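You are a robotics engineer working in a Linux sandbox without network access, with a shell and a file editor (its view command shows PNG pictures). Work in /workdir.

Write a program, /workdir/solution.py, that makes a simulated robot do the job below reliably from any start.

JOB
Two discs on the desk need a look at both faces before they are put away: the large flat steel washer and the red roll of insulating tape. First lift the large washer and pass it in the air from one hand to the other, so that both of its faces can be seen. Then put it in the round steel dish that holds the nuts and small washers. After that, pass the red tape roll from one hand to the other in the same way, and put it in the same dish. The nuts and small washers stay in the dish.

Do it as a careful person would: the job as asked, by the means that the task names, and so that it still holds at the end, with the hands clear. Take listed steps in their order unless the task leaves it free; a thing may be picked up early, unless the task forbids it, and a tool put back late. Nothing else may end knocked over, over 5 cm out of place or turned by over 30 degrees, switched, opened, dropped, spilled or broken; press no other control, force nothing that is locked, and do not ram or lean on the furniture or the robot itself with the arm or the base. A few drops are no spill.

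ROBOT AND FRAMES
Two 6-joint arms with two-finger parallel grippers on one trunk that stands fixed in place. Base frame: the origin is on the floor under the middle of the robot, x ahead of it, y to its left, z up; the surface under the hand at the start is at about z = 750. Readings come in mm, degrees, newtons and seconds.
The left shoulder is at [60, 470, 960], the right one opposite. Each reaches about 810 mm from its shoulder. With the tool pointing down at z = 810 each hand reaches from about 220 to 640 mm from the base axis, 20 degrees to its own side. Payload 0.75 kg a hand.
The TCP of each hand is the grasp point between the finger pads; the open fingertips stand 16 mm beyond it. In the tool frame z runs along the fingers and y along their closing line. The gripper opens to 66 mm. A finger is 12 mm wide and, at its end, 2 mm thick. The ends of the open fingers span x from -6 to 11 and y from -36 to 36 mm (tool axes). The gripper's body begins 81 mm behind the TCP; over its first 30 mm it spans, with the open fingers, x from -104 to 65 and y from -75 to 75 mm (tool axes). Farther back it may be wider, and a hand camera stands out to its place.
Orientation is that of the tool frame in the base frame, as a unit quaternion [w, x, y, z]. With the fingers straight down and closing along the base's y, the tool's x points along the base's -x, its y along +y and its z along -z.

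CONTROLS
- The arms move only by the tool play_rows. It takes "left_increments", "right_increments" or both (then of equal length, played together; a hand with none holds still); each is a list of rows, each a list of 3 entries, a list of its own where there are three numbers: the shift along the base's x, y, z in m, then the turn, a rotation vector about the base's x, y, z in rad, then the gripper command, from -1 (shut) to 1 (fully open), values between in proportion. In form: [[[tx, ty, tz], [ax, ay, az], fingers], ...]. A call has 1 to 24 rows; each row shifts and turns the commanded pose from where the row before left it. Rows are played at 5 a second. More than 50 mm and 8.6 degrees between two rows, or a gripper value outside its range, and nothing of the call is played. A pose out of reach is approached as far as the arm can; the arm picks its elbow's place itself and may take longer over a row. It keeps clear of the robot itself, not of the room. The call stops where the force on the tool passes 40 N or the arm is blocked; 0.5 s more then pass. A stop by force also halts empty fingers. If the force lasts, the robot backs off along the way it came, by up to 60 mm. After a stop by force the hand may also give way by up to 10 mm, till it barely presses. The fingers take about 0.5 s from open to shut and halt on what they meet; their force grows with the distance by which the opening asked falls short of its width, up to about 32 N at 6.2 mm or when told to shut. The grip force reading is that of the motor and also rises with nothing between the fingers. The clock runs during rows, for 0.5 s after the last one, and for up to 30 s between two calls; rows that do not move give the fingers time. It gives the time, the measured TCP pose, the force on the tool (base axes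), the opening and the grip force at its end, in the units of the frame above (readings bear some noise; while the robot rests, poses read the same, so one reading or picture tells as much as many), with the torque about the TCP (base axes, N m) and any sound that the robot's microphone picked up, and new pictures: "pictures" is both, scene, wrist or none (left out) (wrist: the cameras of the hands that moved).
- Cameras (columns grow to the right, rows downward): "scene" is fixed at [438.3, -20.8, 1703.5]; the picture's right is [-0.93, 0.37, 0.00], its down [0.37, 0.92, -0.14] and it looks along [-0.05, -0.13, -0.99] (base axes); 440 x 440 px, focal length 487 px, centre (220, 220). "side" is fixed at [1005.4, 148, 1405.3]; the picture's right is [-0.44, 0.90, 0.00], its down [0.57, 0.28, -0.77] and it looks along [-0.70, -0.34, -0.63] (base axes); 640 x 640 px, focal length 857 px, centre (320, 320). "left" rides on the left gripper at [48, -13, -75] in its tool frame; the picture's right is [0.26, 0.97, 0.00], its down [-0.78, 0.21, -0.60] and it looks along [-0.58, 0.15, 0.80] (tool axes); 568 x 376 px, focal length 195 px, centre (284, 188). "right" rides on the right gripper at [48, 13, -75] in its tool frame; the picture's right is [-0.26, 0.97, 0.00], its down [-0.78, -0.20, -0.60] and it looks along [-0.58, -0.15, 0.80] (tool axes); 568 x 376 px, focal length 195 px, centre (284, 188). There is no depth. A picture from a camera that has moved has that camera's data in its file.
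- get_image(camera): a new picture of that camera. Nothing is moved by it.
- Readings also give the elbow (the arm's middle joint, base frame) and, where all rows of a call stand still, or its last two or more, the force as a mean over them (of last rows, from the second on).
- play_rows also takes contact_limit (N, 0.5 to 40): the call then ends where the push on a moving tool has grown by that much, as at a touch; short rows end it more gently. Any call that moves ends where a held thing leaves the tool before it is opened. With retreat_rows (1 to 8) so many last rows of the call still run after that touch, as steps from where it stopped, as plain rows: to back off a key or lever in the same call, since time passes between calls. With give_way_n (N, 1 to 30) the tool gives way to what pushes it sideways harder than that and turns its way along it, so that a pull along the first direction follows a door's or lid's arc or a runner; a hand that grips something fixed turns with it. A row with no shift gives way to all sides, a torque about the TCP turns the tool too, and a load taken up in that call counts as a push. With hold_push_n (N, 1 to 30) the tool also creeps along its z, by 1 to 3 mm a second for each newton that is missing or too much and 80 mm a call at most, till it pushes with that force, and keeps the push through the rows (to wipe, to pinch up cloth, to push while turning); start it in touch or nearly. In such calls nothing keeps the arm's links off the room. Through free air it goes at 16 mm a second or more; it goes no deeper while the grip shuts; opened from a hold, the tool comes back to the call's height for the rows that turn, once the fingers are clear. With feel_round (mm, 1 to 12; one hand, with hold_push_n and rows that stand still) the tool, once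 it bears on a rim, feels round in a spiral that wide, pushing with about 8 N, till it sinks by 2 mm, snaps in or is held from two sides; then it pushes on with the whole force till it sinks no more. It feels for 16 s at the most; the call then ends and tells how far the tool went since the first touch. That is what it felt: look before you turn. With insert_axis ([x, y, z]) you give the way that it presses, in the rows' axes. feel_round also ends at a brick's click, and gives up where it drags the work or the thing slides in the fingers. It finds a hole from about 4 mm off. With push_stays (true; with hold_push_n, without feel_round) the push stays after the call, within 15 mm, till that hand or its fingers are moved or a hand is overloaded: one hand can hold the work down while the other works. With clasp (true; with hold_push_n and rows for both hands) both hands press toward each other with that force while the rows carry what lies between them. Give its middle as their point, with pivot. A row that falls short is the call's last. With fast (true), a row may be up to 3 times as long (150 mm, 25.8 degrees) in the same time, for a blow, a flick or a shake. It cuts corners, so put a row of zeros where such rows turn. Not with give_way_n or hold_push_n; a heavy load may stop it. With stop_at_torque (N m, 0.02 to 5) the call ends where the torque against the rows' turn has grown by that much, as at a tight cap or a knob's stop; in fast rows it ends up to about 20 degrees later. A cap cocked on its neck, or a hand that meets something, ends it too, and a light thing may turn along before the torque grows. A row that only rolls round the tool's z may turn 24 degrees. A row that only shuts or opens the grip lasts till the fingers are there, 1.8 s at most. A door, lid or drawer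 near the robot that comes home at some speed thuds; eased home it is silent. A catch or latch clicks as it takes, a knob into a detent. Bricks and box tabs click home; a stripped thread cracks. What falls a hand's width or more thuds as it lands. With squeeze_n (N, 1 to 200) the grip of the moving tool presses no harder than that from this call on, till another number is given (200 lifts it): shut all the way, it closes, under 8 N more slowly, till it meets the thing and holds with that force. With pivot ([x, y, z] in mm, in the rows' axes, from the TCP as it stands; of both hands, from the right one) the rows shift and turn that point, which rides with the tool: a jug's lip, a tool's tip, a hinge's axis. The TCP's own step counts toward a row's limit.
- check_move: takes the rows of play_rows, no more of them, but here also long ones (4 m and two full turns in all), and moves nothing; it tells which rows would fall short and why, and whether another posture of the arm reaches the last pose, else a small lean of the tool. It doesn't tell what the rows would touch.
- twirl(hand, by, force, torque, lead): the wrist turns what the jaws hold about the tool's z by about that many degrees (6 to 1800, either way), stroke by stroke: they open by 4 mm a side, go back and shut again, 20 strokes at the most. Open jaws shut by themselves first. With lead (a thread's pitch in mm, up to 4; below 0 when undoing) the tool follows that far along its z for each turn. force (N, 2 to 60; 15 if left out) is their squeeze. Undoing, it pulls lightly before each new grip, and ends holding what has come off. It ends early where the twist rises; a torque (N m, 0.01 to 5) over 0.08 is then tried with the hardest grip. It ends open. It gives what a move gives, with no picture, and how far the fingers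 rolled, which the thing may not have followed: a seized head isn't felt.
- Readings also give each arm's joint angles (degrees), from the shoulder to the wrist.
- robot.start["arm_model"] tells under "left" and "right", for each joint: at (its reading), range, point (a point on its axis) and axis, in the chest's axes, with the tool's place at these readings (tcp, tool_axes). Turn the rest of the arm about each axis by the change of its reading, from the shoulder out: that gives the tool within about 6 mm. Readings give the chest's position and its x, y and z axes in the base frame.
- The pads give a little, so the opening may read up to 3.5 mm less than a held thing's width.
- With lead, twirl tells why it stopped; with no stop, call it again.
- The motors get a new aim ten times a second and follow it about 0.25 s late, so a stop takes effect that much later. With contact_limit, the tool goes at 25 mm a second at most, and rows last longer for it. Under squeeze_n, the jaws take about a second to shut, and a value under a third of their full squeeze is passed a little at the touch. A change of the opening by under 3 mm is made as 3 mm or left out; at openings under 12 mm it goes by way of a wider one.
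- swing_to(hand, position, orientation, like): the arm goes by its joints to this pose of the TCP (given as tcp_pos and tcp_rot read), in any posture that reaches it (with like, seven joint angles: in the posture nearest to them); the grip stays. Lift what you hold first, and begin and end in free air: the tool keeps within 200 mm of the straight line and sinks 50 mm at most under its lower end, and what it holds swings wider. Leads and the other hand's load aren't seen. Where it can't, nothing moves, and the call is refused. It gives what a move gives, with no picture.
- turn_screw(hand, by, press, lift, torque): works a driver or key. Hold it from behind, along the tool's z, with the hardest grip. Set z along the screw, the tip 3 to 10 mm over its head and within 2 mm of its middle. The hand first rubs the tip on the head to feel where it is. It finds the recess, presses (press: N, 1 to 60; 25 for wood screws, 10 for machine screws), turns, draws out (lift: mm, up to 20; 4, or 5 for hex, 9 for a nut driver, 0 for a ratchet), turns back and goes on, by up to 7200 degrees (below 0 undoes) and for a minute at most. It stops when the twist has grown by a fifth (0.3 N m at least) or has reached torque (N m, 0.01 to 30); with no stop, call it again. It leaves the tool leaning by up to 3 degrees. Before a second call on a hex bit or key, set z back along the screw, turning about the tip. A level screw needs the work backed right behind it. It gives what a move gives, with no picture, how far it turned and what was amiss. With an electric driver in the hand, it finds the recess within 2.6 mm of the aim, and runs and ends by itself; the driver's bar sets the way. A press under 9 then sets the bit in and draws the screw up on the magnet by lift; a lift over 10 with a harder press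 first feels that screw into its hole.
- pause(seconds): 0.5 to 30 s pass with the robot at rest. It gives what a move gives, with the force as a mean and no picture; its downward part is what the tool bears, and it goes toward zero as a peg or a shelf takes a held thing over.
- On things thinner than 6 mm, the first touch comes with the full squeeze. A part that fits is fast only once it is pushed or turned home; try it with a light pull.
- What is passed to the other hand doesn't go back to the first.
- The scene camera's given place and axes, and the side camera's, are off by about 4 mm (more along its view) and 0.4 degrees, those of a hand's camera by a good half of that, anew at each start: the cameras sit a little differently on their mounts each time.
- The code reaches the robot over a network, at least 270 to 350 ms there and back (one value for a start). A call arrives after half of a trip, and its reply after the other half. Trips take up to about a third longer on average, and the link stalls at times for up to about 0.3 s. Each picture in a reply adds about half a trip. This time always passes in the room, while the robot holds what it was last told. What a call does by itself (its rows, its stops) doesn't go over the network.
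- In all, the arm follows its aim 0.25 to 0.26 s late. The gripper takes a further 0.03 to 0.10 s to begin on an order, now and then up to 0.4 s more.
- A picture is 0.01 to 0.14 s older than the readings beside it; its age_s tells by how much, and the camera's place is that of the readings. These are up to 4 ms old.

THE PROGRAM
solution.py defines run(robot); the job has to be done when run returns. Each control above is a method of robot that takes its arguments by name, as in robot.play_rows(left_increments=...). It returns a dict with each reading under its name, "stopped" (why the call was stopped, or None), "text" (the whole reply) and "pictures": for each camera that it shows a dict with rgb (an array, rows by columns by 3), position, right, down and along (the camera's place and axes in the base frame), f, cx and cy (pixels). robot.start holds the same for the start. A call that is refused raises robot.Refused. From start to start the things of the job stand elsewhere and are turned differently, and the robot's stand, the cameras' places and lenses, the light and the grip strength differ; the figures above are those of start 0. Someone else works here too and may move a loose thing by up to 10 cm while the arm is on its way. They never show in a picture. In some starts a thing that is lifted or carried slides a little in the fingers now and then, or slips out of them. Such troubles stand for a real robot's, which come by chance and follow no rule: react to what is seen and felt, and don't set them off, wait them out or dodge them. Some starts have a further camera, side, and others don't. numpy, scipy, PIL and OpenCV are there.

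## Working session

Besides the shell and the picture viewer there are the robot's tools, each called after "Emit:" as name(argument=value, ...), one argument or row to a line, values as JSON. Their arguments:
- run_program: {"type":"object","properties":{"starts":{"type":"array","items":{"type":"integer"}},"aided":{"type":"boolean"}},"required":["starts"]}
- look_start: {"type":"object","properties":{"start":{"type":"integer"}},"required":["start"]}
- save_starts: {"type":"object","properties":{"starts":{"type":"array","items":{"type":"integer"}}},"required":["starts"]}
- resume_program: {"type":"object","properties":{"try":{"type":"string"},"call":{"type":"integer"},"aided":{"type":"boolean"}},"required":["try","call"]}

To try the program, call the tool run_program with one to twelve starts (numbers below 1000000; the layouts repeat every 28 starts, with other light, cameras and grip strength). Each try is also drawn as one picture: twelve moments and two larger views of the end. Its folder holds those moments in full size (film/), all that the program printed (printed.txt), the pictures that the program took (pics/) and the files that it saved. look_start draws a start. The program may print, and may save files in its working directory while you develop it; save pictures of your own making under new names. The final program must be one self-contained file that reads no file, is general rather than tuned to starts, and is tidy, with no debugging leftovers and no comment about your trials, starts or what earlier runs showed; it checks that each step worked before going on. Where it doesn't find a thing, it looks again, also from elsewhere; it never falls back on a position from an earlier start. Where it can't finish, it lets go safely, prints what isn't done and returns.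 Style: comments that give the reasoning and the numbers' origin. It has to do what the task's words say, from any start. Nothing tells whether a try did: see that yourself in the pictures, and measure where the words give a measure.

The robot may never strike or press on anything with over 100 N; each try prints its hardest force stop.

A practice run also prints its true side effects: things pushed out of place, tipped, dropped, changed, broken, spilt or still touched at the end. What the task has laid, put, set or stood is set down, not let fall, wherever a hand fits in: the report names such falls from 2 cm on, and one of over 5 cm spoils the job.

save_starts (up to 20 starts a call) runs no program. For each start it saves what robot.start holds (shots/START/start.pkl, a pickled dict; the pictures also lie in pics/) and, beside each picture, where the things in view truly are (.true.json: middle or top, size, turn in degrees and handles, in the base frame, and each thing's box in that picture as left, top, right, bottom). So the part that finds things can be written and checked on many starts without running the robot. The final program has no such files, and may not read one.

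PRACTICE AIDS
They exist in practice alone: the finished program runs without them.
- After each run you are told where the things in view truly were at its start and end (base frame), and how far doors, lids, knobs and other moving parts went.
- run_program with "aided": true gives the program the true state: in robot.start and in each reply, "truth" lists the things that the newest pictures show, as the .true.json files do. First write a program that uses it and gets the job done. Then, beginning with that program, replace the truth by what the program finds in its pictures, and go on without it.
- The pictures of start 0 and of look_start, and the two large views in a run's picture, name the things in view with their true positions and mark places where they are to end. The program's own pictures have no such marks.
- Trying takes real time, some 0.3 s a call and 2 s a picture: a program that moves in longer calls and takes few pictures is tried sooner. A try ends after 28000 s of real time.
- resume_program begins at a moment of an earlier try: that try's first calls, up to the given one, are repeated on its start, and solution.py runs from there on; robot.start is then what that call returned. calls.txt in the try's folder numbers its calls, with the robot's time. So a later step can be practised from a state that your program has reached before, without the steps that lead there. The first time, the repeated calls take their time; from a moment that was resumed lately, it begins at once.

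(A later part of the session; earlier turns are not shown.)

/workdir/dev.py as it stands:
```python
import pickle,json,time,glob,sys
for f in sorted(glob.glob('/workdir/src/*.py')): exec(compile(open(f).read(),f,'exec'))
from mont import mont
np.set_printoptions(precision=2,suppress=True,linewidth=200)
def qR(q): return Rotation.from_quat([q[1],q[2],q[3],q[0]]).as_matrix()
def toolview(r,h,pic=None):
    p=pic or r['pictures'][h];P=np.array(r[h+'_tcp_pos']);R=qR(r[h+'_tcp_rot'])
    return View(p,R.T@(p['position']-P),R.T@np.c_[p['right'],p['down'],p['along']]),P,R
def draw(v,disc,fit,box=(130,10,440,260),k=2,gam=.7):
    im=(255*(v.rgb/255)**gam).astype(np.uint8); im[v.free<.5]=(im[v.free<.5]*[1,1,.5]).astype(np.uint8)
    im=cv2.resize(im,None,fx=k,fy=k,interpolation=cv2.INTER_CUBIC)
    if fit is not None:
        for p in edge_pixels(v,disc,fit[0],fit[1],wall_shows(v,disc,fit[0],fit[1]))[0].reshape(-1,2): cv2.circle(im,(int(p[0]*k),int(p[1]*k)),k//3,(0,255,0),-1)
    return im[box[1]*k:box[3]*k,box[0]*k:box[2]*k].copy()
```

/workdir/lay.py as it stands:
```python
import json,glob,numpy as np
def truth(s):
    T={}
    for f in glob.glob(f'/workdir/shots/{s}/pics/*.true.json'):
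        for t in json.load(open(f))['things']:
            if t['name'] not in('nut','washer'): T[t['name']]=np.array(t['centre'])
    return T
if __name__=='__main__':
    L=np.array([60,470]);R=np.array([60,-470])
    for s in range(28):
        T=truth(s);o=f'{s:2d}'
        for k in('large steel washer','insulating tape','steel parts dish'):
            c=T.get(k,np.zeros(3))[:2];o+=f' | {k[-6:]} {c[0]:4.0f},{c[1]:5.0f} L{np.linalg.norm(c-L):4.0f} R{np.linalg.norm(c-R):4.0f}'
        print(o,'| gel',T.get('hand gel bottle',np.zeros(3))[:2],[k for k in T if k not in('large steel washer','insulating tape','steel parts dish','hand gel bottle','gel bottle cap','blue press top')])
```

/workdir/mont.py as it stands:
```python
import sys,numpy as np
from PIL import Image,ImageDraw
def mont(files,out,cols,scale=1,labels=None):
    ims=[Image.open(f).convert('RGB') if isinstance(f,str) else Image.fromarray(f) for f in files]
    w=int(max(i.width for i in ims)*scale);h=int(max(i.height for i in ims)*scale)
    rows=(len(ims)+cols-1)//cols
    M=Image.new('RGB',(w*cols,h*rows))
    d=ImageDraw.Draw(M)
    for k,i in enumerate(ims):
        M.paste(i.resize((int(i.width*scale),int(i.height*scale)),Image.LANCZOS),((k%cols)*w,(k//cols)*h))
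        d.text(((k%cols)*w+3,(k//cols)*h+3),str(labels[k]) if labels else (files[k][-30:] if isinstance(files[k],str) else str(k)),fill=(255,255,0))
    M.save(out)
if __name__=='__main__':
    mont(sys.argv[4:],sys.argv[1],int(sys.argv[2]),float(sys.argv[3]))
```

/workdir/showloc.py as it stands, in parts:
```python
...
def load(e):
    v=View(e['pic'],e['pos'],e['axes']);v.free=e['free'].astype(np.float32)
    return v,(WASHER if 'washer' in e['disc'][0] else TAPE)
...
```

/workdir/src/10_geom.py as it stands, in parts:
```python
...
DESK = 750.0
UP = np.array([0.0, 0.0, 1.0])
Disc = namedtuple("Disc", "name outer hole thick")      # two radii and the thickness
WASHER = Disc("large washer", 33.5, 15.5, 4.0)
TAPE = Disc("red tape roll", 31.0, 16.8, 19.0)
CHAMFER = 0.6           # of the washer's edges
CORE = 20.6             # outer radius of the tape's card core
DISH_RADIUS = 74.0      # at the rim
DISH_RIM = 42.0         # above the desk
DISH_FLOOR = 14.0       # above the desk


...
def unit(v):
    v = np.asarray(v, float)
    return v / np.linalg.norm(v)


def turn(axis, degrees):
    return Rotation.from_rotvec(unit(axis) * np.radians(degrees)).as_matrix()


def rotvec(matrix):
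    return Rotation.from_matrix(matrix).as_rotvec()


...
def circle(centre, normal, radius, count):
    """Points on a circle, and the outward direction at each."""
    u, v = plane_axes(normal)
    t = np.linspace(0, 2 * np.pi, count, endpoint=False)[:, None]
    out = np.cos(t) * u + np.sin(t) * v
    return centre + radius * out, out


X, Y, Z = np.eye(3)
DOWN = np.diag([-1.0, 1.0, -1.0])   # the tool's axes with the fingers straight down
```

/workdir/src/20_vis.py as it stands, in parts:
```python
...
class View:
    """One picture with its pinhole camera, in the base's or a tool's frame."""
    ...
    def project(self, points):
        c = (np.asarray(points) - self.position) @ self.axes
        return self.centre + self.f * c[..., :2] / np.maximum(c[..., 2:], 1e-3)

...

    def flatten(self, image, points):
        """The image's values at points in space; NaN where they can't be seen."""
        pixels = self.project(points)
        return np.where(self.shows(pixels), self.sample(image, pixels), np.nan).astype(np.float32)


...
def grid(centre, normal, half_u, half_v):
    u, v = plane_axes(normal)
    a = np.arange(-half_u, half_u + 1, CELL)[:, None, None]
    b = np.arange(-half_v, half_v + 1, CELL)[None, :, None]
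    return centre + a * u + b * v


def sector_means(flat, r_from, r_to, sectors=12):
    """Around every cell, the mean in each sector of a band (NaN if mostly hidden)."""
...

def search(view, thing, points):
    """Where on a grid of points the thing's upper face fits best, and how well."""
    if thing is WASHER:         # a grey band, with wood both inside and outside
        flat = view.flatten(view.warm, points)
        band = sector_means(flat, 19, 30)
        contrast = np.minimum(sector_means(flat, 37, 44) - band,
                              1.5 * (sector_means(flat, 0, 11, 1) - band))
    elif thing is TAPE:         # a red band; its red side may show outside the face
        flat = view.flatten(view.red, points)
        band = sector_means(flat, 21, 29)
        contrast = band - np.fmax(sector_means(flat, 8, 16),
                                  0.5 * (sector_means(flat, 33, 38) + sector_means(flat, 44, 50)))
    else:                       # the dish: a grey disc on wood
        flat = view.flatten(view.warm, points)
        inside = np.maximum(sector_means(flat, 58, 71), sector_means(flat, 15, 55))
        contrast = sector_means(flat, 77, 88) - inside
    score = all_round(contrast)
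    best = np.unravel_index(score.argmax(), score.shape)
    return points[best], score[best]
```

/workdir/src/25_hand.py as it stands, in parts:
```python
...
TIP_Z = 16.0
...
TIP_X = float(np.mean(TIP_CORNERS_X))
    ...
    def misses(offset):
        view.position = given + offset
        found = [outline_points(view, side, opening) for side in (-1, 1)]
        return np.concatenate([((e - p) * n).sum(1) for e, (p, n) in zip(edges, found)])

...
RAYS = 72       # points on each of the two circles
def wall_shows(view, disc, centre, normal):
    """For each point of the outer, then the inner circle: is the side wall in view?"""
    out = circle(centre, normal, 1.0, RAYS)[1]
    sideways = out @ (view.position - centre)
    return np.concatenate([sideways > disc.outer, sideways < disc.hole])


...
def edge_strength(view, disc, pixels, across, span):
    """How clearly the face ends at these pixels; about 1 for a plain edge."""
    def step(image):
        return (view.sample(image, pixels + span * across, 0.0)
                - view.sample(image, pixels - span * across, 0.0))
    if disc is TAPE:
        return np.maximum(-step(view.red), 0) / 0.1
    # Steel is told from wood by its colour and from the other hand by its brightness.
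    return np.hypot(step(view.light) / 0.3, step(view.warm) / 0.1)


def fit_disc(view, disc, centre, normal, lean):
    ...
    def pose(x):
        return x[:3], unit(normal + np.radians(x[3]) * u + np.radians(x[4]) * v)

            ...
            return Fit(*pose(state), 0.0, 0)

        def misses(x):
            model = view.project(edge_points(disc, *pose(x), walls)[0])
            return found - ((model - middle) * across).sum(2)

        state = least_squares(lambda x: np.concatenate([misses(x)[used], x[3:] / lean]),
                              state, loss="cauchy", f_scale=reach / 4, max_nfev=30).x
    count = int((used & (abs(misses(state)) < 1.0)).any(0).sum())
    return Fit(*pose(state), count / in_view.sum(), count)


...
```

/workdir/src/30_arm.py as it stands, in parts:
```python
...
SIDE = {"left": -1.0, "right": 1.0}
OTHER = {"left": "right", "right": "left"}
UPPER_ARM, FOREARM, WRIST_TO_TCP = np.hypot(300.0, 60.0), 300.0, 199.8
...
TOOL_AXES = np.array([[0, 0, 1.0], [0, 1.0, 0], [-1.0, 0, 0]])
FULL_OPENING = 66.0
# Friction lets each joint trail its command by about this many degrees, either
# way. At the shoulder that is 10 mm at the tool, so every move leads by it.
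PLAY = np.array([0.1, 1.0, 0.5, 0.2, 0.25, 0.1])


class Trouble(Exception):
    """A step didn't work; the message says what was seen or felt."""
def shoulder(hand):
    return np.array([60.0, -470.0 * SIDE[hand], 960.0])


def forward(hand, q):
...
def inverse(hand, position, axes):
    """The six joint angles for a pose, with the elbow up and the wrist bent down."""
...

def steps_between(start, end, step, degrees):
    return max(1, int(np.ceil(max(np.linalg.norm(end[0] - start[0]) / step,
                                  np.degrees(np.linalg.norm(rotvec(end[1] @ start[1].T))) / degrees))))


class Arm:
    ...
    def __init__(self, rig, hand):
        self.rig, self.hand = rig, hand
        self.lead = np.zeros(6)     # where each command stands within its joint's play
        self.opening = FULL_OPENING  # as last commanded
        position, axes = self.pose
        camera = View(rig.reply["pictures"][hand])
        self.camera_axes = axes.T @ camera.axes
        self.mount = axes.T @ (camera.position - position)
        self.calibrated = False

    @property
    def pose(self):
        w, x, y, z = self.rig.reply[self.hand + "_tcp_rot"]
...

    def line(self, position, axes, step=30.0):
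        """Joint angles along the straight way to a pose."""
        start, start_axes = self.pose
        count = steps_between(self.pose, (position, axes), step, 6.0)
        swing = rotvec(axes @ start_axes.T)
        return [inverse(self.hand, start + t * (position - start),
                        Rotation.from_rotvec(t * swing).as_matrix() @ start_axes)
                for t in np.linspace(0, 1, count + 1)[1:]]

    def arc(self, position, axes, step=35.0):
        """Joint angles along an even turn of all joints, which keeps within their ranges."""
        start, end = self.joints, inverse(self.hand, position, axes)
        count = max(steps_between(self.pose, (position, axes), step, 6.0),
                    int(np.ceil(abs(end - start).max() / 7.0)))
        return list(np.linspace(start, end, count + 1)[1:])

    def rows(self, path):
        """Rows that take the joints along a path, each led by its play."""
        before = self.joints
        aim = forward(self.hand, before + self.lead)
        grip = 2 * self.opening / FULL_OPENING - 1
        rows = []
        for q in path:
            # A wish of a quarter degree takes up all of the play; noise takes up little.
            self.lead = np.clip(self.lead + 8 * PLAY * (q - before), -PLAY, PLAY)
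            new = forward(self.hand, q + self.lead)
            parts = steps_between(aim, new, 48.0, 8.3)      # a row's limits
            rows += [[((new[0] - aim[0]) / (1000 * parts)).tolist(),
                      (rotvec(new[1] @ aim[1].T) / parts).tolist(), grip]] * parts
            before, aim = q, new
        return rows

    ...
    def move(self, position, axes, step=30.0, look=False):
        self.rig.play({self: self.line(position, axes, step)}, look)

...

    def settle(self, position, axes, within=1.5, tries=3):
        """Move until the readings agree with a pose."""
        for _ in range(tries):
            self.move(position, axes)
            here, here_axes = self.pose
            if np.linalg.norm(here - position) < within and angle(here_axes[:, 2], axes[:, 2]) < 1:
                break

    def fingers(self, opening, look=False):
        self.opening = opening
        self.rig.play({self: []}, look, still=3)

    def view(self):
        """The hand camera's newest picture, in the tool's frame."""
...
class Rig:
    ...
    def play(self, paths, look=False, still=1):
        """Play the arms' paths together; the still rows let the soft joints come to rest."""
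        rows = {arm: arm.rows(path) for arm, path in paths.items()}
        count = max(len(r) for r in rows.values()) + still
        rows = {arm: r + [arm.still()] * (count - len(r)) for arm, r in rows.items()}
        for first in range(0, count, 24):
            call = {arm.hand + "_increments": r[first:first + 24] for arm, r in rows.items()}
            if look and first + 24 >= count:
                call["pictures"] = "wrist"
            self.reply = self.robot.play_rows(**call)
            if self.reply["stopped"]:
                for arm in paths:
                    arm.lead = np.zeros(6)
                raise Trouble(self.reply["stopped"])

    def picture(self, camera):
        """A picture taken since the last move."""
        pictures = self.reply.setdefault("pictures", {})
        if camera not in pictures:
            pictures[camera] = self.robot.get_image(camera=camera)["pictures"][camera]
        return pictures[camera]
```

View /workdir/v/a.png

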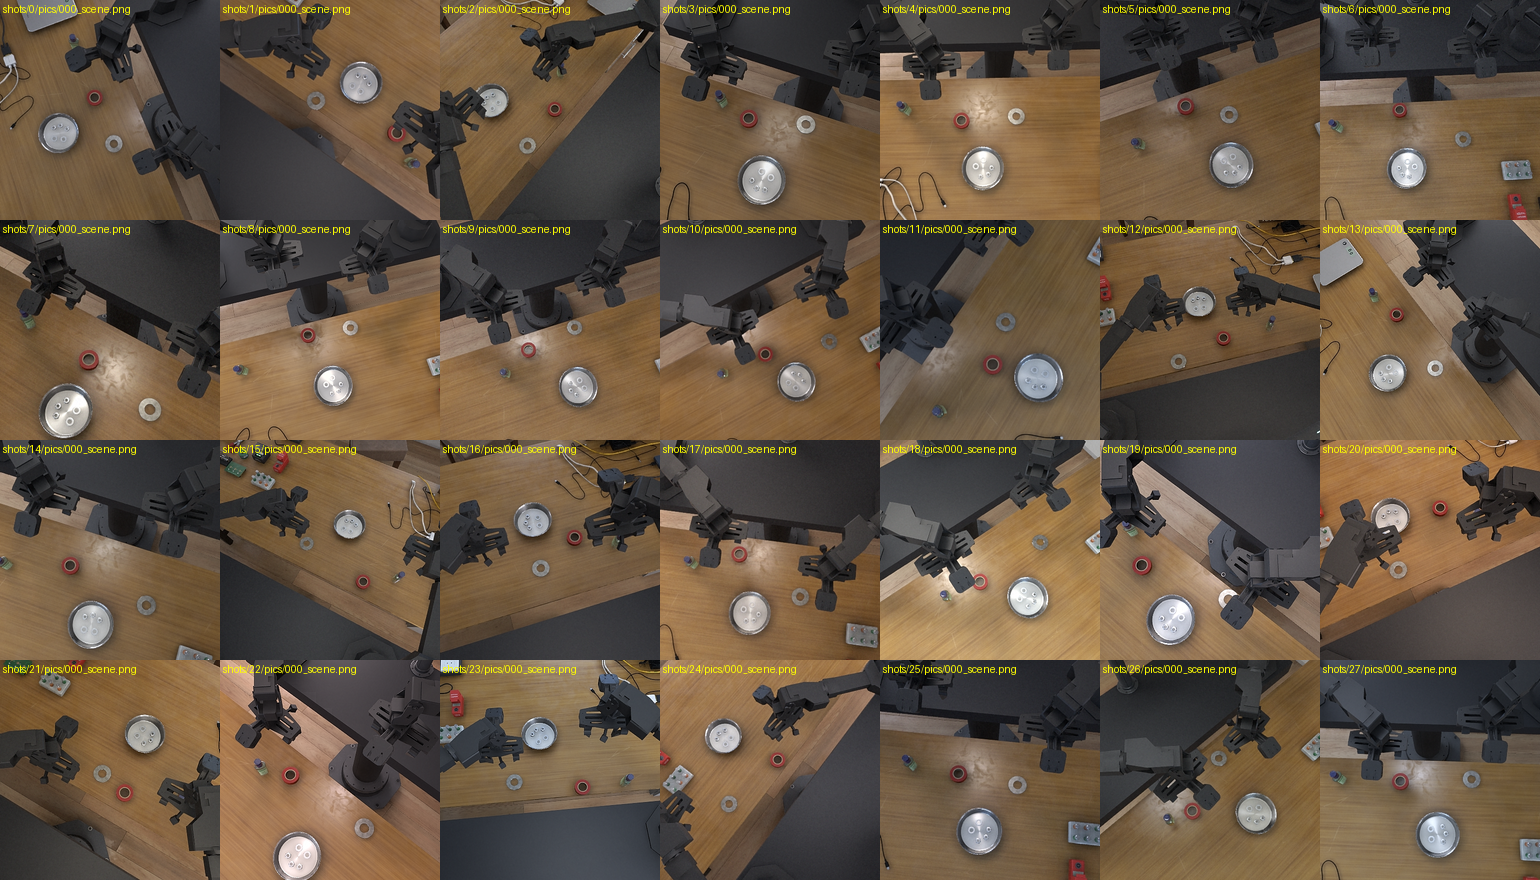

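```bash
cd /workdir; cat > t.py <<'E'
exec(open('dev.py').read())
r=pickle.load(open('shots/0/start.pkl','rb'))
print([ (j['range']) for j in r['arm_model']['right']['joints']] if 'joints' in r['arm_model']['right'] else r['arm_model']['right'])
for M in ([420,0,960],[460,0,960],[460,0,930]):
  M=np.array(M,float);print(M)
  for name in('vert','V'):
    for th in (0,15,30,35):
        A=(turn(X,90)@DOWN if name=='vert' else turn(X,90)@turn(Z,90)@DOWN)
        A=A@turn(Y,-th)
        o=''
        for back in(16,110):
            p=M-back*A[:,2]
            o+=str(inverse('right',p,A).round())+' %.0f '%np.linalg.norm(p-200*A[:,2]-shoulder('right'))
        print(name,th,A[:,2],A[:,0],o)
E
python3 t.py; ls runs; ls runs/006*/pics | wc -l; cat runs/006*/dbg.txt | cut -c1-220
```

```text
{'at': [39.9, 4.66, 0.0, 82.3, -0.05, 93.66, 39.83], 'range': [[-175.0, 175.0], [-104.0, 70.0], [0.0, 0.0], [2.0, 178.0], [-175.0, 175.0], [-105.0, 126.0], [-175.0, 175.0]], 'point': [[60.0, -470.0, -48.1], [60.0, -470.0, 0.0], [60.0, -470.0, 0.0], [124.2, -416.3, 294.2], [277.5, -288.2, 304.8], [354.1, -224.1, 310.1], [353.3, -224.9, 205.3]], 'axis': [[0.0, 0.0, 1.0], [-0.6415, 0.7671, 0.0], [0.0, 0.0, 0.0], [-0.6415, 0.7671, 0.0], [0.7661, 0.6406, 0.053], [-0.6414, 0.7672, -0.0009], [-0.0077, -0.0076, -0.9999]], 'slides': [False, False, False, False, False, False, False], 'tcp': [352.6, -225.6, 110.3], 'tool_axes': [[-1.0, -0.0004, 0.0069], [-0.0004, 1.0, -0.0076], [-0.0069, -0.0076, -0.9999]]}
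[420.   0. 960.]
vert 0 [ 0.  1. -0.] [-1.  0.  0.] [ 35.  36.  98. 116.  65. -50.] 441 [ 24.  30. 110. 109.  75. -53.] 394 
vert 15 [ 0.26  0.97 -0.  ] [-0.97  0.26 -0.  ] [ 41.  31. 108. 138.  57. -64.] 401 [ 31.  22. 126. 132.  68. -67.] 328 
vert 30 [ 0.5   0.87 -0.  ] [-0.87  0.5  -0.  ] [ 48.  28. 114. 165.  53. -81.] 379 [ 45.  18. 135. 163.  64. -82.] 287 
vert 35 [ 0.57  0.82 -0.  ] [-0.82  0.57 -0.  ] [ 51.  28. 114. 175.  52. -87.] 376 [ 50.  18. 136. 174.  63. -87.] 283 
V 0 [ 0.  1. -0.] [-0. -0. -1.] [  35.   36.   98.  116.   65. -140.] 441 [  24.   30.  110.  109.   75. -143.] 394 
V 15 [0.   0.97 0.26] [-0.    0.26 -0.97] [  36.   44.   96.  128.   80. -148.] 448 [  25.   43.  107.  119.   91. -153.] 406 
V 30 [0.   0.87 0.5 ] [-0.    0.5  -0.87] [  38.   53.   89.  137.   94. -152.] 470 [  29.   56.   98.  128.  106. -157.] 441 
V 35 [0.   0.82 0.57] [-0.    0.57 -0.82] [  39.   57.   86.  140.   98. -152.] 480 [  31.   61.   94.  132.  110. -157.] 456 
[460.   0. 960.]
vert 0 [ 0.  1. -0.] [-1.  0.  0.] [ 32.  41.  88. 112.  65. -44.] 474 [ 22.  35. 101. 106.  75. -47.] 431 
vert 15 [ 0.26  0.97 -0.  ] [-0.97  0.26 -0.  ] [ 37.  35. 100. 132.  56. -59.] 432 [ 28.  26. 118. 127.  66. -62.] 362 
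vert 30 [ 0.5   0.87 -0.  ] [-0.87  0.5  -0.  ] [ 44.  31. 107. 159.  50. -76.] 407 [ 39.  21. 128. 156.  61. -78.] 317 
vert 35 [ 0.57  0.82 -0.  ] [-0.82  0.57 -0.  ] [ 47.  31. 108. 169.  49. -83.] 403 [ 44.  20. 130. 168.  61. -84.] 310 
V 0 [ 0.  1. -0.] [-0. -0. -1.] [  32.   41.   88.  112.   65. -134.] 474 [  22.   35.  101.  106.   75. -137.] 431 
V 15 [0.   0.97 0.26] [-0.    0.26 -0.97] [  33.   48.   86.  124.   79. -143.] 481 [  23.   47.   98.  117.   89. -147.] 442 
V 30 [0.   0.87 0.5 ] [-0.    0.5  -0.87] [  35.   57.   80.  135.   91. -146.] 502 [  27.   60.   88.  128.  103. -151.] 474 
V 35 [0.   0.82 0.57] [-0.    0.57 -0.82] [  36.   61.   76.  138.   95. -146.] 511 [  28.   64.   84.  131.  106. -151.] 488 
[460.   0. 930.]
vert 0 [ 0.  1. -0.] [-1.  0.  0.] [ 32.  44.  88. 113.  67. -47.] 475 [ 22.  39. 100. 107.  76. -51.] 432 
vert 15 [ 0.26  0.97 -0.  ] [-0.97  0.26 -0.  ] [ 37.  39. 100. 134.  59. -62.] 433 [ 28.  31. 118. 129.  69. -66.] 364 
vert 30 [ 0.5   0.87 -0.  ] [-0.87  0.5  -0.  ] [ 44.  36. 107. 160.  54. -78.] 408 [ 39.  27. 128. 157.  66. -81.] 319 
vert 35 [ 0.57  0.82 -0.  ] [-0.82  0.57 -0.  ] [ 47.  35. 108. 170.  54. -84.] 404 [ 44.  26. 129. 168.  66. -85.] 311 
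V 0 [ 0.  1. -0.] [-0. -0. -1.] [  32.   44.   88.  113.   67. -137.] 475 [  22.   39.  100.  107.   76. -141.] 432 
V 15 [0.   0.97 0.26] [-0.    0.26 -0.97] [  33.   53.   85.  125.   80. -145.] 485 [  23.   51.   96.  117.   91. -150.] 449 
V 30 [0.   0.87 0.5 ] [-0.    0.5  -0.87] [  35.   62.   77.  135.   93. -148.] 509 [  27.   65.   85.  127.  104. -152.] 485 
V 35 [0.   0.82 0.57] [-0.    0.57 -0.82] [  36.   65.   73.  138.   96. -148.] 519 [  28.   69.   80.  131.  107. -152.] 500 
003_start9
004_start3
004_start9
005_start17
006_start17
62
  loc 0 washer guess [  0.2  19.6 106.4] [0.5 1.1] fit [  3.1  21.8 107. ] [ 3.2 -0.8] 1.0 144
c [442.1 122.6 753.1] [-2.7 -2.  57.2]
  mv l t11 [445.6  98.1 799.1] err [-1.5  1.5 -0.2] [ 0.1 -0.2 -0.3] F [4.2, -3.8, 5.2] w 34.0 q [45. 47. 68. -4. 65. 46.]
  loc 1 washer guess [ 2.3 22.9 45.9] [-0.2  0.1] fit [ 0.3 25.1 46.1] [-0.5  2.3] 0.93 109
c [444.2 125.6 753.4] [-2.5 -0.9 57.2]
  mv l t13 [447.7 101.1 776.4] err [-2.1 -0.6 -1.3] [0.2 0.3 0.3] F [2.9, -3.9, 5.2] w 34.0 q [45. 49. 69. -2. 62. 46.]
  loc 2 washer guess [ 1.1 25.  21.8] [0.3 0.2] fit [ 0.3 25.  21.8] [-0.7  0.7] 0.91 97
c [445.3 125.7 753.5] [-2.  -0.6 57.3]
  mv l t14 [448.8 101.2 776.5] err [-1.3  0.3 -1.9] [-0.1 -0.1 -0.3] F [-15.4, 15.1, 3.0] w 34.0 q [44. 49. 69. -2. 62. 45.]
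  loc 3 washer guess [ 2.4 24.3 21. ] [-0.1 -0.1] fit [ 2.2 24.2 21. ] [-0.5 -0.1] 0.93 101
c [445.6 125.6 753.6] [-1.8 -0.6 57.3]
  mv l t16 [449.1 101.1 760.6] err [ 0.7 -1.1  5.8] [-0.1 -0.1 -0.2] F [-18.5, 16.4, 8.8] w 33.4 q [44. 50. 68. -2. 61. 45.]
  loc 4 washer guess [ 3.5 24.5 12. ] [-0. -0.] fit [ 4.  25.9 12.9] [-0.3 -0.1] 0.94 97
  fingers l 0 -> 18.4 gf 29.2 moved [ 0.6 -1.3 -0.1] F [-13.0, 12.3, 6.9]
  loc 5 washer guess [ 3.5 24.5 12. ] [-0. -0.] fit [ 2.9 24.2 12.1] [-0.8  0.5] 0.91 72
  mv l t20 [450.4  98.7 806.3] err [ -1.8   2.4 -10. ] [ 0.8  0.8 -0.1] F [0.1, -1.3, -10.2] w 18.4 q [44. 48. 66. -2. 66. 45.]
  loc 6 washer guess [ 3.5 24.5 12. ] [-0. -0.] fit [ 2.9 24.2 12.3] [-0.5  0.3] 0.92 73
  mv l t22 [448.6 101.1 906.3] err [ 4.4 -3.5  1.1] [0.1 0.  0. ] F [-3.0, 1.8, -10.7] w 18.4 q [44. 42. 56. -2. 83. 44.]
tilt 10.040934503915262
  loc 7 washer guess [ 2.9 24.2 12.3] [-0.5  0.3] fit [ 3.5 24.4 12.8] [-1.6  1.3] 0.98 79
  loc 8 washer guess [17.3 31.1 95.8] [-5.6 -1.3] fit [ 12.9  28.2 100.2] [-8.7 -1.3] 0.93 134
c [425.8  -2.7 954.7] [  3.1 -57.2   1.2]
  mv r t33 [430.4 -49.3 931.2] err [-4.2 -1.3 -4. ] [ 0.1  0.6 -0.2] F [-11.3, -8.4, 4.8] w 36.0 q [ 32.  37. 103. 116.  68. -55.]
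  loc 9 washer guess [ 2.4 28.4 47.3] [-5.2  0.1] fit [ 2.6 29.7 48.8] [-6.5  0.2] 0.97 116
c [425.6  -1.2 955.9] [  3.8 -57.2   1.2]
  mv r t35 [429.2 -24.8 931.9] err [ 1.   1.1 -1.1] [0.1 0.3 0.2] F [-11.2, -9.0, 5.0] w 36.0 q [ 34.  39.  98. 116.  66. -52.]
  loc 10 washer guess [ 5.1 25.5 21.9] [-4.8  0.1] fit [ 5.1 26.5 22.4] [-4.6  0. ] 0.94 103
c [425.6  -0.7 956.9] [  3.7 -57.2   1.2]
  mv r t37 [429.2 -24.2 932.9] err [ 0.3 -0.5 -4.2] [-0.6 -0.  -0.2] F [14.4, 7.2, -9.4] w 36.0 q [ 34.  39.  98. 116.  65. -53.]
  loc 11 washer guess [ 4.5 28.9 23. ] [-5.2 -0.6] fit [ 4.7 29.5 23.1] [-5.2 -0.6] 0.96 104
c [425.4  -0.6 957.4] [  3.7 -57.2   1.2]
  mv r t38 [427.9  -7.2 933.1] err [-0.8  0.1  3.2] [ 0.2 -0.3  0.1] F [-11.5, -9.8, 5.2] w 36.0 q [ 36.  40.  96. 118.  64. -52.]
  loc 12 washer guess [ 2.6 24.5  6. ] [-5. -0.] fit [ 1.6 21.8  6.6] [-3.8 -0.1] 0.93 99
  fingers r 0 -> 18.6 gf 29.4 moved [ 1.2  0.5 -0.6] F [-11.2, -10.4, 4.6]
giver w 18.6
  loc 13 washer guess [ 2.6 24.5  6. ] [-5. -0.] fit [ 2.4 23.5  6. ] [-4.8  0.2] 0.95 78
  fingers l 32 -> 31.6 gf 0.0 moved [-0.3  0.1 -0.3] F [1.6, -1.8, -1.4]
taker w 18.6
  mv l t46 [423.1  81.8 984.3] err [-0.8 -1.5  4.4] [-0.7  0.6 -0.1] F [14.4, -9.6, -7.9] w 31.6 q [ 28.  28. 108. 113.  70. -47.]
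  loc 14 washer guess [ 2.6 24.5  6. ] [-5. -0.] fit [ 2.3 23.7  6.5] [-3.4  0.2] 0.98 79
  loc 15 washer guess [ 2.3 23.7  6.5] [-3.4  0.2] fit [ 2.6 23.8  6.4] [-3.8  0.7] 0.96 78
  mv r t57 [539.5 -80.9 860.8] err [-0.4 -1.4 -6.2] [-0.4  0.3 -0.3] F [30.2, 22.9, 0.2] w 18.6 q [39. 57. 37.  0. 76. -2.]
  mv r t59 [539.5 -80.9 820.8] err [-3.6 -0.2  1.5] [0.2 0.1 0.2] F [9.5, 7.2, 2.9] w 18.6 q [39. 57. 43.  1. 70. -3.]
  mv r t61 [539.5 -80.9 781.4] err [3.8 1.  7.8] [ 0.5 -0.7  0.1] F [-9.0, -7.0, 3.2] w 18.6 q [39. 61. 42.  0. 66. -3.]
  fingers r 30 -> 29.6 gf 0.1 moved [-0.1  0.  -0.6] F [-23.4, -18.2, 2.7]
  mv r t65 [539.3 -83.4 818.1] err [-1.7 -2.3 -8.4] [-1.1  0.8  0. ] F [24.2, 19.8, -5.6] w 29.6 q [39. 58. 44.  0. 69. -3.]
  mv r t67 [537.6 -85.7 889.7] err [ 5.7  4.2 10.6] [ 1.  -1.2 -0.3] F [-9.4, -8.3, -6.3] w 29.6 q [39. 56. 30.  0. 83. -2.]
  loc 16 e roll guess [  2.4 -17.5 108.1] [ 0.1 -1.4] fit None
```

```bash
cd /workdir; ls runs/006*/pics/*.png | xargs -n1 basename | tr '\n' ' '; f=$(ls runs/006*/pics/*right.png | tail -8 | head -6); python3 mont.py v/a.png 3 0.9 $f
```

```text
000_left.png 000_right.png 000_scene.png 000_side.png 002_scene.png 003_left.png 005_left.png 006_left.png 007_left.png 009_left.png 010_left.png 011_left.png 014_left.png 016_right.png 017_right.png 019_right.png 020_right.png 021_right.png 023_right.png 024_side.png 028_right.png 031_right.png 032_right.png 034_right.png 035_right.png 036_side.png 037_right.png 039_right.png 040_right.png 043_scene.png 044_right.png 
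```

View /workdir/v/a.png

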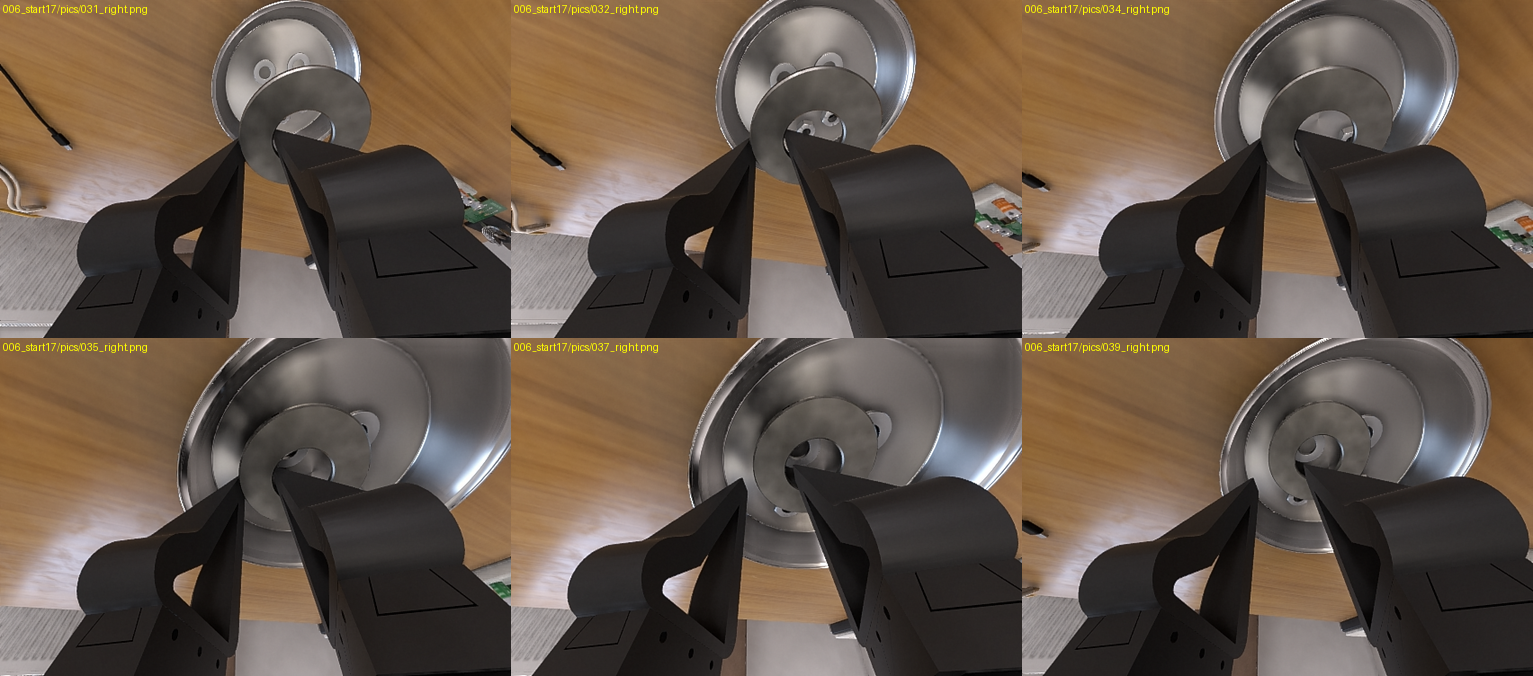

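```bash
cd /workdir; python3 - <<'E'
import re
def sub(f,a,b):
    s=open(f).read(); assert s.count(a)==1,(f,a,s.count(a)); open(f,'w').write(s.replace(a,b))
sub('src/10_geom.py','''CHAMFER = 0.6 ''','''DISH = Disc("steel dish", 74.0, 0.0, 42.0)
CHAMFER = 0.6 ''')
sub('src/10_geom.py','''DISH_RADIUS = 74.0      # at the rim
DISH_RIM = 42.0         # above the desk
DISH_FLOOR = 14.0       # above the desk
''','''DISH_DEPTH = 28.0       # from its rim to its floor
''')
sub('src/20_vis.py','''        band = sector_means(flat, 21, 29)
        contrast = band - np.fmax(sector_means(flat, 8, 16),
                                  0.5 * (sector_means(flat, 33, 38) + sector_means(flat, 44, 50)))''','''        contrast = sector_means(flat, 22, 29) - np.fmax(
            sector_means(flat, 8, 16),
            0.25 * sector_means(flat, 33, 38) + 0.75 * sector_means(flat, 44, 50))''')
sub('src/20_vis.py','''def search(view, thing, points):
    """Where on a grid of points the thing's upper face fits best, and how well."""''','''def search(view, thing, points, not_near=()):
    """Where on a grid of points the thing's upper face fits best, and how well."""''')
sub('src/20_vis.py','''    best = np.unravel_index''','''    for place in not_near:
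        score[np.linalg.norm(points - place, axis=-1) < 25] = -1
    best = np.unravel_index''')
sub('src/20_vis.py','''    def flatten(''','''    def hide(self, points):
        """Leave out the part of the picture that a convex thing covers."""
        hull = cv2.convexHull(np.round(self.project(points) - 0.5).astype(np.int32))
        cv2.fillConvexPoly(self.free, hull, 0.0)

    def flatten(''')
sub('src/10_geom.py','''X, Y, Z = np.eye(3)''','''def hull(disc, centre, normal, margin=0.0):
    """Points round both faces of a disc; centre and normal are those of one face."""
    face = circle(centre, normal, disc.outer + margin, 24)[0]
    return np.vstack([face, face - disc.thick * normal])


X, Y, Z = np.eye(3)''')
sub('src/25_hand.py','''    out = circle(centre, normal, 1.0, RAYS)[1]
    away, outer''','''    if disc is DISH:    # only its rim
        points, away = circle(centre, normal, disc.outer, 2 * RAYS)
        return points[None], away
    out = circle(centre, normal, 1.0, RAYS)[1]
    away, outer''')
sub('src/25_hand.py','''    # Steel is told from wood by''','''    if disc is DISH:    # its polished rim is full of bright and dark lines, but all are grey
        return np.maximum(step(view.warm), 0) / 0.1
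    # Steel is told from wood by''')
sub('src/25_hand.py','''    count = int((used & (abs(misses(state)) < 1.0)).any(0).sum())''','''    # The dish is about 1 mm out of round, which is up to two pixels.
    count = int((used & (abs(misses(state)) < (2.0 if disc is DISH else 1.0))).any(0).sum())''')

s=open('src/30_arm.py').read()
a=s.index('    def line(self'); b=s.index('    def rows(self')
s=s[:a]+'''    def line(self, position, axes, step=30.0):
        """Joint angles along the straight way to a pose."""
        start, start_axes = self.pose
        position = pulled_in(self.hand, position, axes)
        count = steps_between(self.pose, (position, axes), step, 6.0)
        swing = rotvec(axes @ start_axes.T)
        return [inverse(self.hand, start + t * (position - start),
                        Rotation.from_rotvec(t * swing).as_matrix() @ start_axes)
                for t in np.linspace(0, 1, count + 1)[1:]]

    def arc(self, position, axes):
        """Joint angles for a long way: all turn evenly, which keeps them within their
        ranges, except that the tool is kept from dipping on the way."""
        position = pulled_in(self.hand, position, axes)
        start, end = self.joints, inverse(self.hand, position, axes)
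        count = max(steps_between(self.pose, (position, axes), 35.0, 6.0),
                    int(np.ceil(abs(end - start).max() / 7.0)))
        path = []
        for t in np.linspace(0, 1, count + 1)[1:]:
            place, turned = forward(self.hand, start + t * (end - start))
            place[2] = max(place[2], (1 - t) * self.pose[0][2] + t * position[2])
            path.append(inverse(self.hand, pulled_in(self.hand, place, turned), turned))
        return path

'''+s[b:]
a=s.index('    def settle(self'); b=s.index('    def fingers(self')
s=s[:a]+'''    def travel(self, position, axes, look=False):
        self.rig.play({self: self.arc(position, axes)}, look)

'''+s[b:]
s=s.replace('''def steps_between(''','''def pulled_in(hand, position, axes):
    """The position, drawn level toward the shoulder if it overstretches the arm."""
    wrist = position - WRIST_TO_TCP * axes[:, 2] - shoulder(hand)
    level = wrist * [1, 1, 0]
    excess = np.linalg.norm(level) - np.sqrt((REACH + 8) ** 2 - wrist[2] ** 2)
    return position - max(excess, 0.0) * unit(level)


def steps_between(''')
s=s.replace('''FULL_OPENING = 66.0
''','''FULL_OPENING = 66.0
# From shoulder to wrist. The links add up to 606, but near full stretch the
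# joints' friction reads as 40 N at the tool, which stops every move.
REACH = 565.0
''')
s=s.replace('''        self.calibrated = False

''','''        self.calibrated = False
        self.view()

''')
s=s.replace('''    def line(self''','''    def holds(self, disc):
        """Are the fingers shut on the disc's wall? The pads give by up to 3.5 mm,
        and a flat pad stands some mm off the wall of the hole."""
        return self.opening == 0 and -4 < self.width - (disc.outer - disc.hole) < 6

    def line(self''')
s=s.replace('''            self.reply = self.robot.play_rows(**call)
''','''            try:
                self.reply = self.robot.play_rows(**call)
            except self.robot.Refused as refusal:
                raise Trouble(f"a move was refused: {refusal}") from refusal
''')
open('src/30_arm.py','w').write(s)
E
cat > src/40_plan.py <<'E'


# ------------------------------------------------------------------- planning
# Both discs are held by the ring's wall, one finger in the hole: the washer is
# wider than the gripper opens, and the far wall stays free for the other hand.
# A grip's side (+1 or -1) tells which way along the tool's y the disc's centre lies.
TIP = np.array([TIP_X, 0.0, TIP_Z])     # between the fingers' ends, in the tool frame
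LEANS = np.array([turn(Y, -degrees) for degrees in range(61)])
# Leaning the tool outward adds reach. At these leans the hand camera still
# clears the desk by 35 mm, and the fingers clear the dish's rim.
PICK_LEAN, DISH_LEAN = 30, 38
# Boxes round the hand in the tool frame: fingertips, fingers, camera, body.
HAND = np.array([[[-10, -30, -10], [14, 30, 16]], [[-30, -55, -81], [30, 55, -10]],
                 [[25, -38, -81], [70, 38, -58]], [[-104, -75, -200], [65, 75, -81]]], float)
ROOM = 35.0     # wanted between the hand and other things; covers the errors of both

Stance = namedtuple("Stance", "axes side cost")     # axes: of the tool before it leans
Way = namedtuple("Way", "stance end cost")


def mid_wall(disc):
    return (disc.outer + disc.hole) / 2


def upright(hand, point, yaw=0.0):
    """The tool pointing down, its closing line across the arm, then turned by yaw."""
    way = point - shoulder(hand)
    return turn(Z, np.degrees(np.arctan2(way[1], way[0])) + yaw) @ DOWN


def lean_for(hand, tip, axes):
    """By how many degrees the tool has to lean outward for its fingertips to reach a point."""
    wrists = tip - LEANS @ (TIP + WRIST_TO_TCP * Z) @ axes.T
    near = np.linalg.norm(wrists - shoulder(hand), axis=1) <= REACH
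    return int(near.argmax()) if near.any() else len(LEANS) - 1


def least_lean(hand, point):
    return lean_for(hand, point, upright(hand, point))


def clearance(obstacles, tip, axes):
    local = ((obstacles - tip) @ axes + TIP)[:, None]
    outside = np.maximum(np.maximum(HAND[:, 0] - local, local - HAND[:, 1]), 0)
    return np.linalg.norm(outside, axis=2).min(initial=ROOM)


def rate_stance(hand, disc, centre, axes, side, obstacles):
    """A stance with its cost: 1 for a degree of lean, 2 for a mm of missing room."""
    tip = centre - side * mid_wall(disc) * axes[:, 1] - disc.thick * UP
    lean = lean_for(hand, tip, axes)
    cost = lean + 2 * (ROOM - clearance(obstacles, tip, axes @ LEANS[lean]))
    return Stance(axes, side, cost + 10 * max(lean - PICK_LEAN, 0))


def best_stance(hand, disc, centre, obstacles):
    """How best to turn the hand to a disc that lies on the desk."""
    return min((rate_stance(hand, disc, centre, upright(hand, centre, yaw), side, obstacles)
                for yaw in sorted(range(-75, 76, 15), key=abs) for side in (1, -1)),
               key=lambda stance: stance.cost)


def best_way(hand, disc, centre, obstacles, least_x):
    """The straight way on which this hand best slides a disc toward the other one.

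    The finger in the hole leads and the ring trails, so the way runs along the
    closing line. It keeps beyond least_x, where the desk is known to be.
    """
    best = None
    for yaw in range(-90, 91, 6):
        axes = upright(hand, centre, yaw)
        for side in (1, -1):
            stance = rate_stance(hand, disc, centre, axes, side, obstacles)
            worst, room = stance.cost, min(gap(obstacles, disc, centre), 15.0)
            for length in range(10, 330, 10):
                end = centre - side * length * axes[:, 1]
                worst = max(worst, rate_stance(hand, disc, end, axes, side, obstacles).cost)
                if worst > stance.cost + 45 or end[0] < least_x or gap(obstacles, disc, end) < room:
                    break
                # The other hand's way beyond its upright reach counts, 4 mm like a degree.
                beyond = np.linalg.norm((end - shoulder(OTHER[hand]))[:2]) - REACH
                cost = max(beyond, 0) / 4 + length / 8 * 0.5 + worst / 3
                if length >= 30 and (best is None or cost < best.cost):
                    best = Way(stance, end, cost)
    return best


def gap(obstacles, disc, centre):
    return np.linalg.norm((obstacles - centre)[:, :2], axis=1).min(initial=999.0) - disc.outer


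def dish_spot(hand, dish, side):
    """Where over the dish the disc's centre goes, and the upright tool's axes there.

    The floor's radius is 55 mm, so a disc may lie 22 mm off the middle. A far dish is
    filled at its near side; sideways, the disc makes way for the outer finger.
    """
    axes = upright(hand, dish)
    beyond = np.linalg.norm((dish - shoulder(hand))[:2]) - REACH
    return dish + np.clip(beyond / 5, 0, 19) * axes[:, 0] + side * 11 * axes[:, 1], axes


def dish_lean(hand, dish):
    return least_lean(hand, dish_spot(hand, dish, 0)[0] - 20 * UP)


def choose_giver(centre, dish):
    """The hand that lifts a disc. The other one has to reach the dish, as the disc
    may not be passed back; a disc that is too far off is slid nearer instead."""
    def cost(hand):
        pick, place = least_lean(hand, centre), dish_lean(OTHER[hand], dish)
        return min(pick, PICK_LEAN + 10) + place / 2 + 10 * max(place - DISH_LEAN, 0)
    return min(SIDE, key=cost)


def clutter(view, known):
    """Points that other things on the desk may take up, from the scene camera's picture.

    Whatever is dark and not wood-coloured counts, except the known things and the
    robot, which reaches in from the picture's edge. One picture doesn't give heights,
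    so each pixel counts at every height up to 110 mm, that of a small bottle.
    """
    odd = ((view.warm < 0.4 * np.median(view.warm[view.warm > 0.1]))
           & (view.light < np.median(view.light[view.warm > 0.1]) - 0.2)).astype(np.uint8)
    for disc, centre in known.items():
        view.hide(hull(disc, centre, UP, 14.0))
    odd = cv2.morphologyEx(odd * (view.free > 0), cv2.MORPH_OPEN, np.ones((2, 2), np.uint8))
    _, labels, stats, _ = cv2.connectedComponentsWithStats(odd)
    rows, columns = np.nonzero((odd > 0) & (stats[labels, cv2.CC_STAT_AREA] < 1500))
    pixels = np.column_stack([columns, rows]) + 0.5
    rays = np.column_stack([(pixels - view.centre) / view.f, np.ones(len(pixels))]) @ view.axes.T
    points = np.vstack([view.position + rays * (DESK + height - view.position[2]) / rays[:, 2:]
                        for height in (20, 50, 80, 110)])
    return np.unique(np.round(points / 10) * 10, axis=0)
E
cat > t.py <<'E'
exec(open('dev.py').read())
from lay import truth
ims=[]
for s in range(28):
    r=pickle.load(open(f'shots/{s}/start.pkl','rb'));T=truth(s)
    v=View(r['pictures']['scene'])
    known={d:np.r_[T[n][:2],DESK+d.thick] for d,n in((WASHER,'large steel washer'),(TAPE,'insulating tape'),(DISH,'steel parts dish'))}
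    P=clutter(v,known)
    g=T.get('hand gel bottle');top=P[P[:,2]>=830]
    o=f'{s} n={len(P)} '+(f'gel {np.linalg.norm((top-g)[:,:2],axis=1).min():.0f}' if g is not None else '')
    im=np.ascontiguousarray(np.nan_to_num(np.dstack([v.flatten(v.rgb[...,k],grid(np.array([450,0,750.]),UP,260,480)) for k in range(3)])).astype(np.uint8))
    px=lambda p:(int((p[1]+480)/2),int((p[0]-190)/2))
    for p in P: cv2.circle(im,px(p),1,(255,0,255),-1)
    for d in(WASHER,TAPE):
        others=[WASHER,TAPE,DISH] if d is WASHER else [DISH]
        O=np.vstack([P]+[hull(k,known[k],UP) for k in others if k is not d])
        h=choose_giver(known[d],known[DISH]);c=known[d]
        o+=f' | {d.name[-6:]} {h[0]} pick {least_lean(h,c)} place {dish_lean(OTHER[h],known[DISH])}'
        if least_lean(h,c)>PICK_LEAN:
            t=time.time();w=best_way(OTHER[h],d,c,O,min(known[WASHER][0],known[TAPE][0]))
            if w: o+=f' drag {np.linalg.norm(w.end-c):.0f} st{w.stance.cost:.0f} -> {least_lean(h,w.end)} ({time.time()-t:.1f}s)';cv2.line(im,px(c),px(w.end),(0,255,0),2);c=w.end
        st=best_stance(h,d,c,O);o+=f' cost {st.cost:.0f}'
        tip=c-st.side*mid_wall(d)*st.axes[:,1]
        cv2.polylines(im,[np.array([px(tip+st.axes@[x,y,0]) for x,y in((-104,-25),(-20,-75),(65,-75),(65,75),(-20,75),(-104,25))])],True,(0,255,255))
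    print(o);ims.append(im)
mont(ims,'v/a.png',4,.8,list(range(28)))
E
python3 t.py
```

```text
0 n=219 gel 3 | washer l pick 16 place 18 cost 14 | e roll l pick 60 place 18 drag 170 st0 -> 23 (0.0s) cost 22
1 n=38 gel 6 | washer l pick 0 place 4 cost 0 | e roll r pick 0 place 20 cost 0
2 n=8 gel 375 | washer r pick 44 place 0 drag 190 st0 -> 14 (0.0s) cost 16 | e roll r pick 0 place 0 cost 0
3 n=77 gel 3 | washer l pick 0 place 20 cost 0 | e roll l pick 55 place 20 drag 190 st26 -> 1 (0.0s) cost 0
4 n=101 gel 3 | washer l pick 6 place 36 cost 0 | e roll l pick 60 place 36 drag 160 st0 -> 18 (0.0s) cost 17
5 n=44 gel 2 | washer r pick 28 place 36 cost 27 | e roll r pick 0 place 36 cost 0
6 n=120 gel 3 | washer l pick 0 place 22 cost 0 | e roll l pick 17 place 22 cost 16
7 n=177 gel 32 | washer r pick 60 place 12 drag 90 st0 -> 60 (0.1s) cost 360 | e roll r pick 21 place 12 cost 30
8 n=62  | washer l pick 0 place 37 cost 0 | e roll l pick 26 place 37 cost 25
9 n=23 gel 1 | washer l pick 0 place 36 cost 0 | e roll l pick 56 place 36 drag 180 st0 -> 3 (0.0s) cost 0
10 n=53 gel 3 | washer r pick 60 place 31 drag 130 st0 -> 48 (0.0s) cost 291 | e roll r pick 8 place 31 cost 3
11 n=58 gel 9 | washer l pick 3 place 35 cost 0 | e roll l pick 45 place 35 drag 100 st4 -> 15 (0.0s) cost 14
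12 n=668 gel 7 | washer l pick 0 place 27 cost 0 | e roll r pick 0 place 17 cost 0
13 n=105 gel 5 | washer l pick 9 place 30 cost 5 | e roll l pick 60 place 30 drag 210 st10 -> 27 (0.0s) cost 26
14 n=32 gel 8 | washer r pick 60 place 28 drag 140 st0 -> 31 (0.0s) cost 30 | e roll r pick 0 place 28 cost 0
15 n=1109 gel 1 | washer l pick 8 place 9 cost 4 | e roll l pick 60 place 9 drag 310 st0 -> 5 (0.2s) cost 0
16 n=520 gel 309 | washer l pick 3 place 25 cost 0 | e roll r pick 0 place 37 cost 0
17 n=174 gel 4 | washer l pick 0 place 16 cost 0 | e roll r pick 0 place 35 cost 0
18 n=53 gel 4 | washer l pick 0 place 23 cost 0 | e roll r pick 0 place 37 cost 0
19 n=67 gel 4 | washer l pick 0 place 25 cost 45 | e roll r pick 0 place 25 cost 10
20 n=38 gel 162 | washer l pick 0 place 38 cost 0 | e roll r pick 0 place 10 cost 0
21 n=386 gel 141 | washer l pick 8 place 37 cost 3 | e roll l pick 29 place 37 cost 28
22 n=58 gel 3 | washer r pick 60 place 27 drag 140 st0 -> 22 (0.0s) cost 21 | e roll r pick 0 place 27 cost 27
23 n=656 gel 4 | washer l pick 0 place 17 cost 0 | e roll r pick 0 place 24 cost 0
24 n=54 gel 526 | washer r pick 60 place 14 drag 250 st0 -> 24 (0.1s) cost 57 | e roll r pick 7 place 14 cost 0
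25 n=152 gel 3 | washer r pick 55 place 24 drag 70 st0 -> 30 (0.0s) cost 31 | e roll r pick 0 place 24 cost 0
26 n=74 gel 6 | washer l pick 0 place 28 cost 0 | e roll r pick 0 place 19 cost 31
27 n=112 gel 3 | washer r pick 52 place 19 drag 120 st0 -> 18 (0.0s) cost 16 | e roll r pick 0 place 19 cost 0
```

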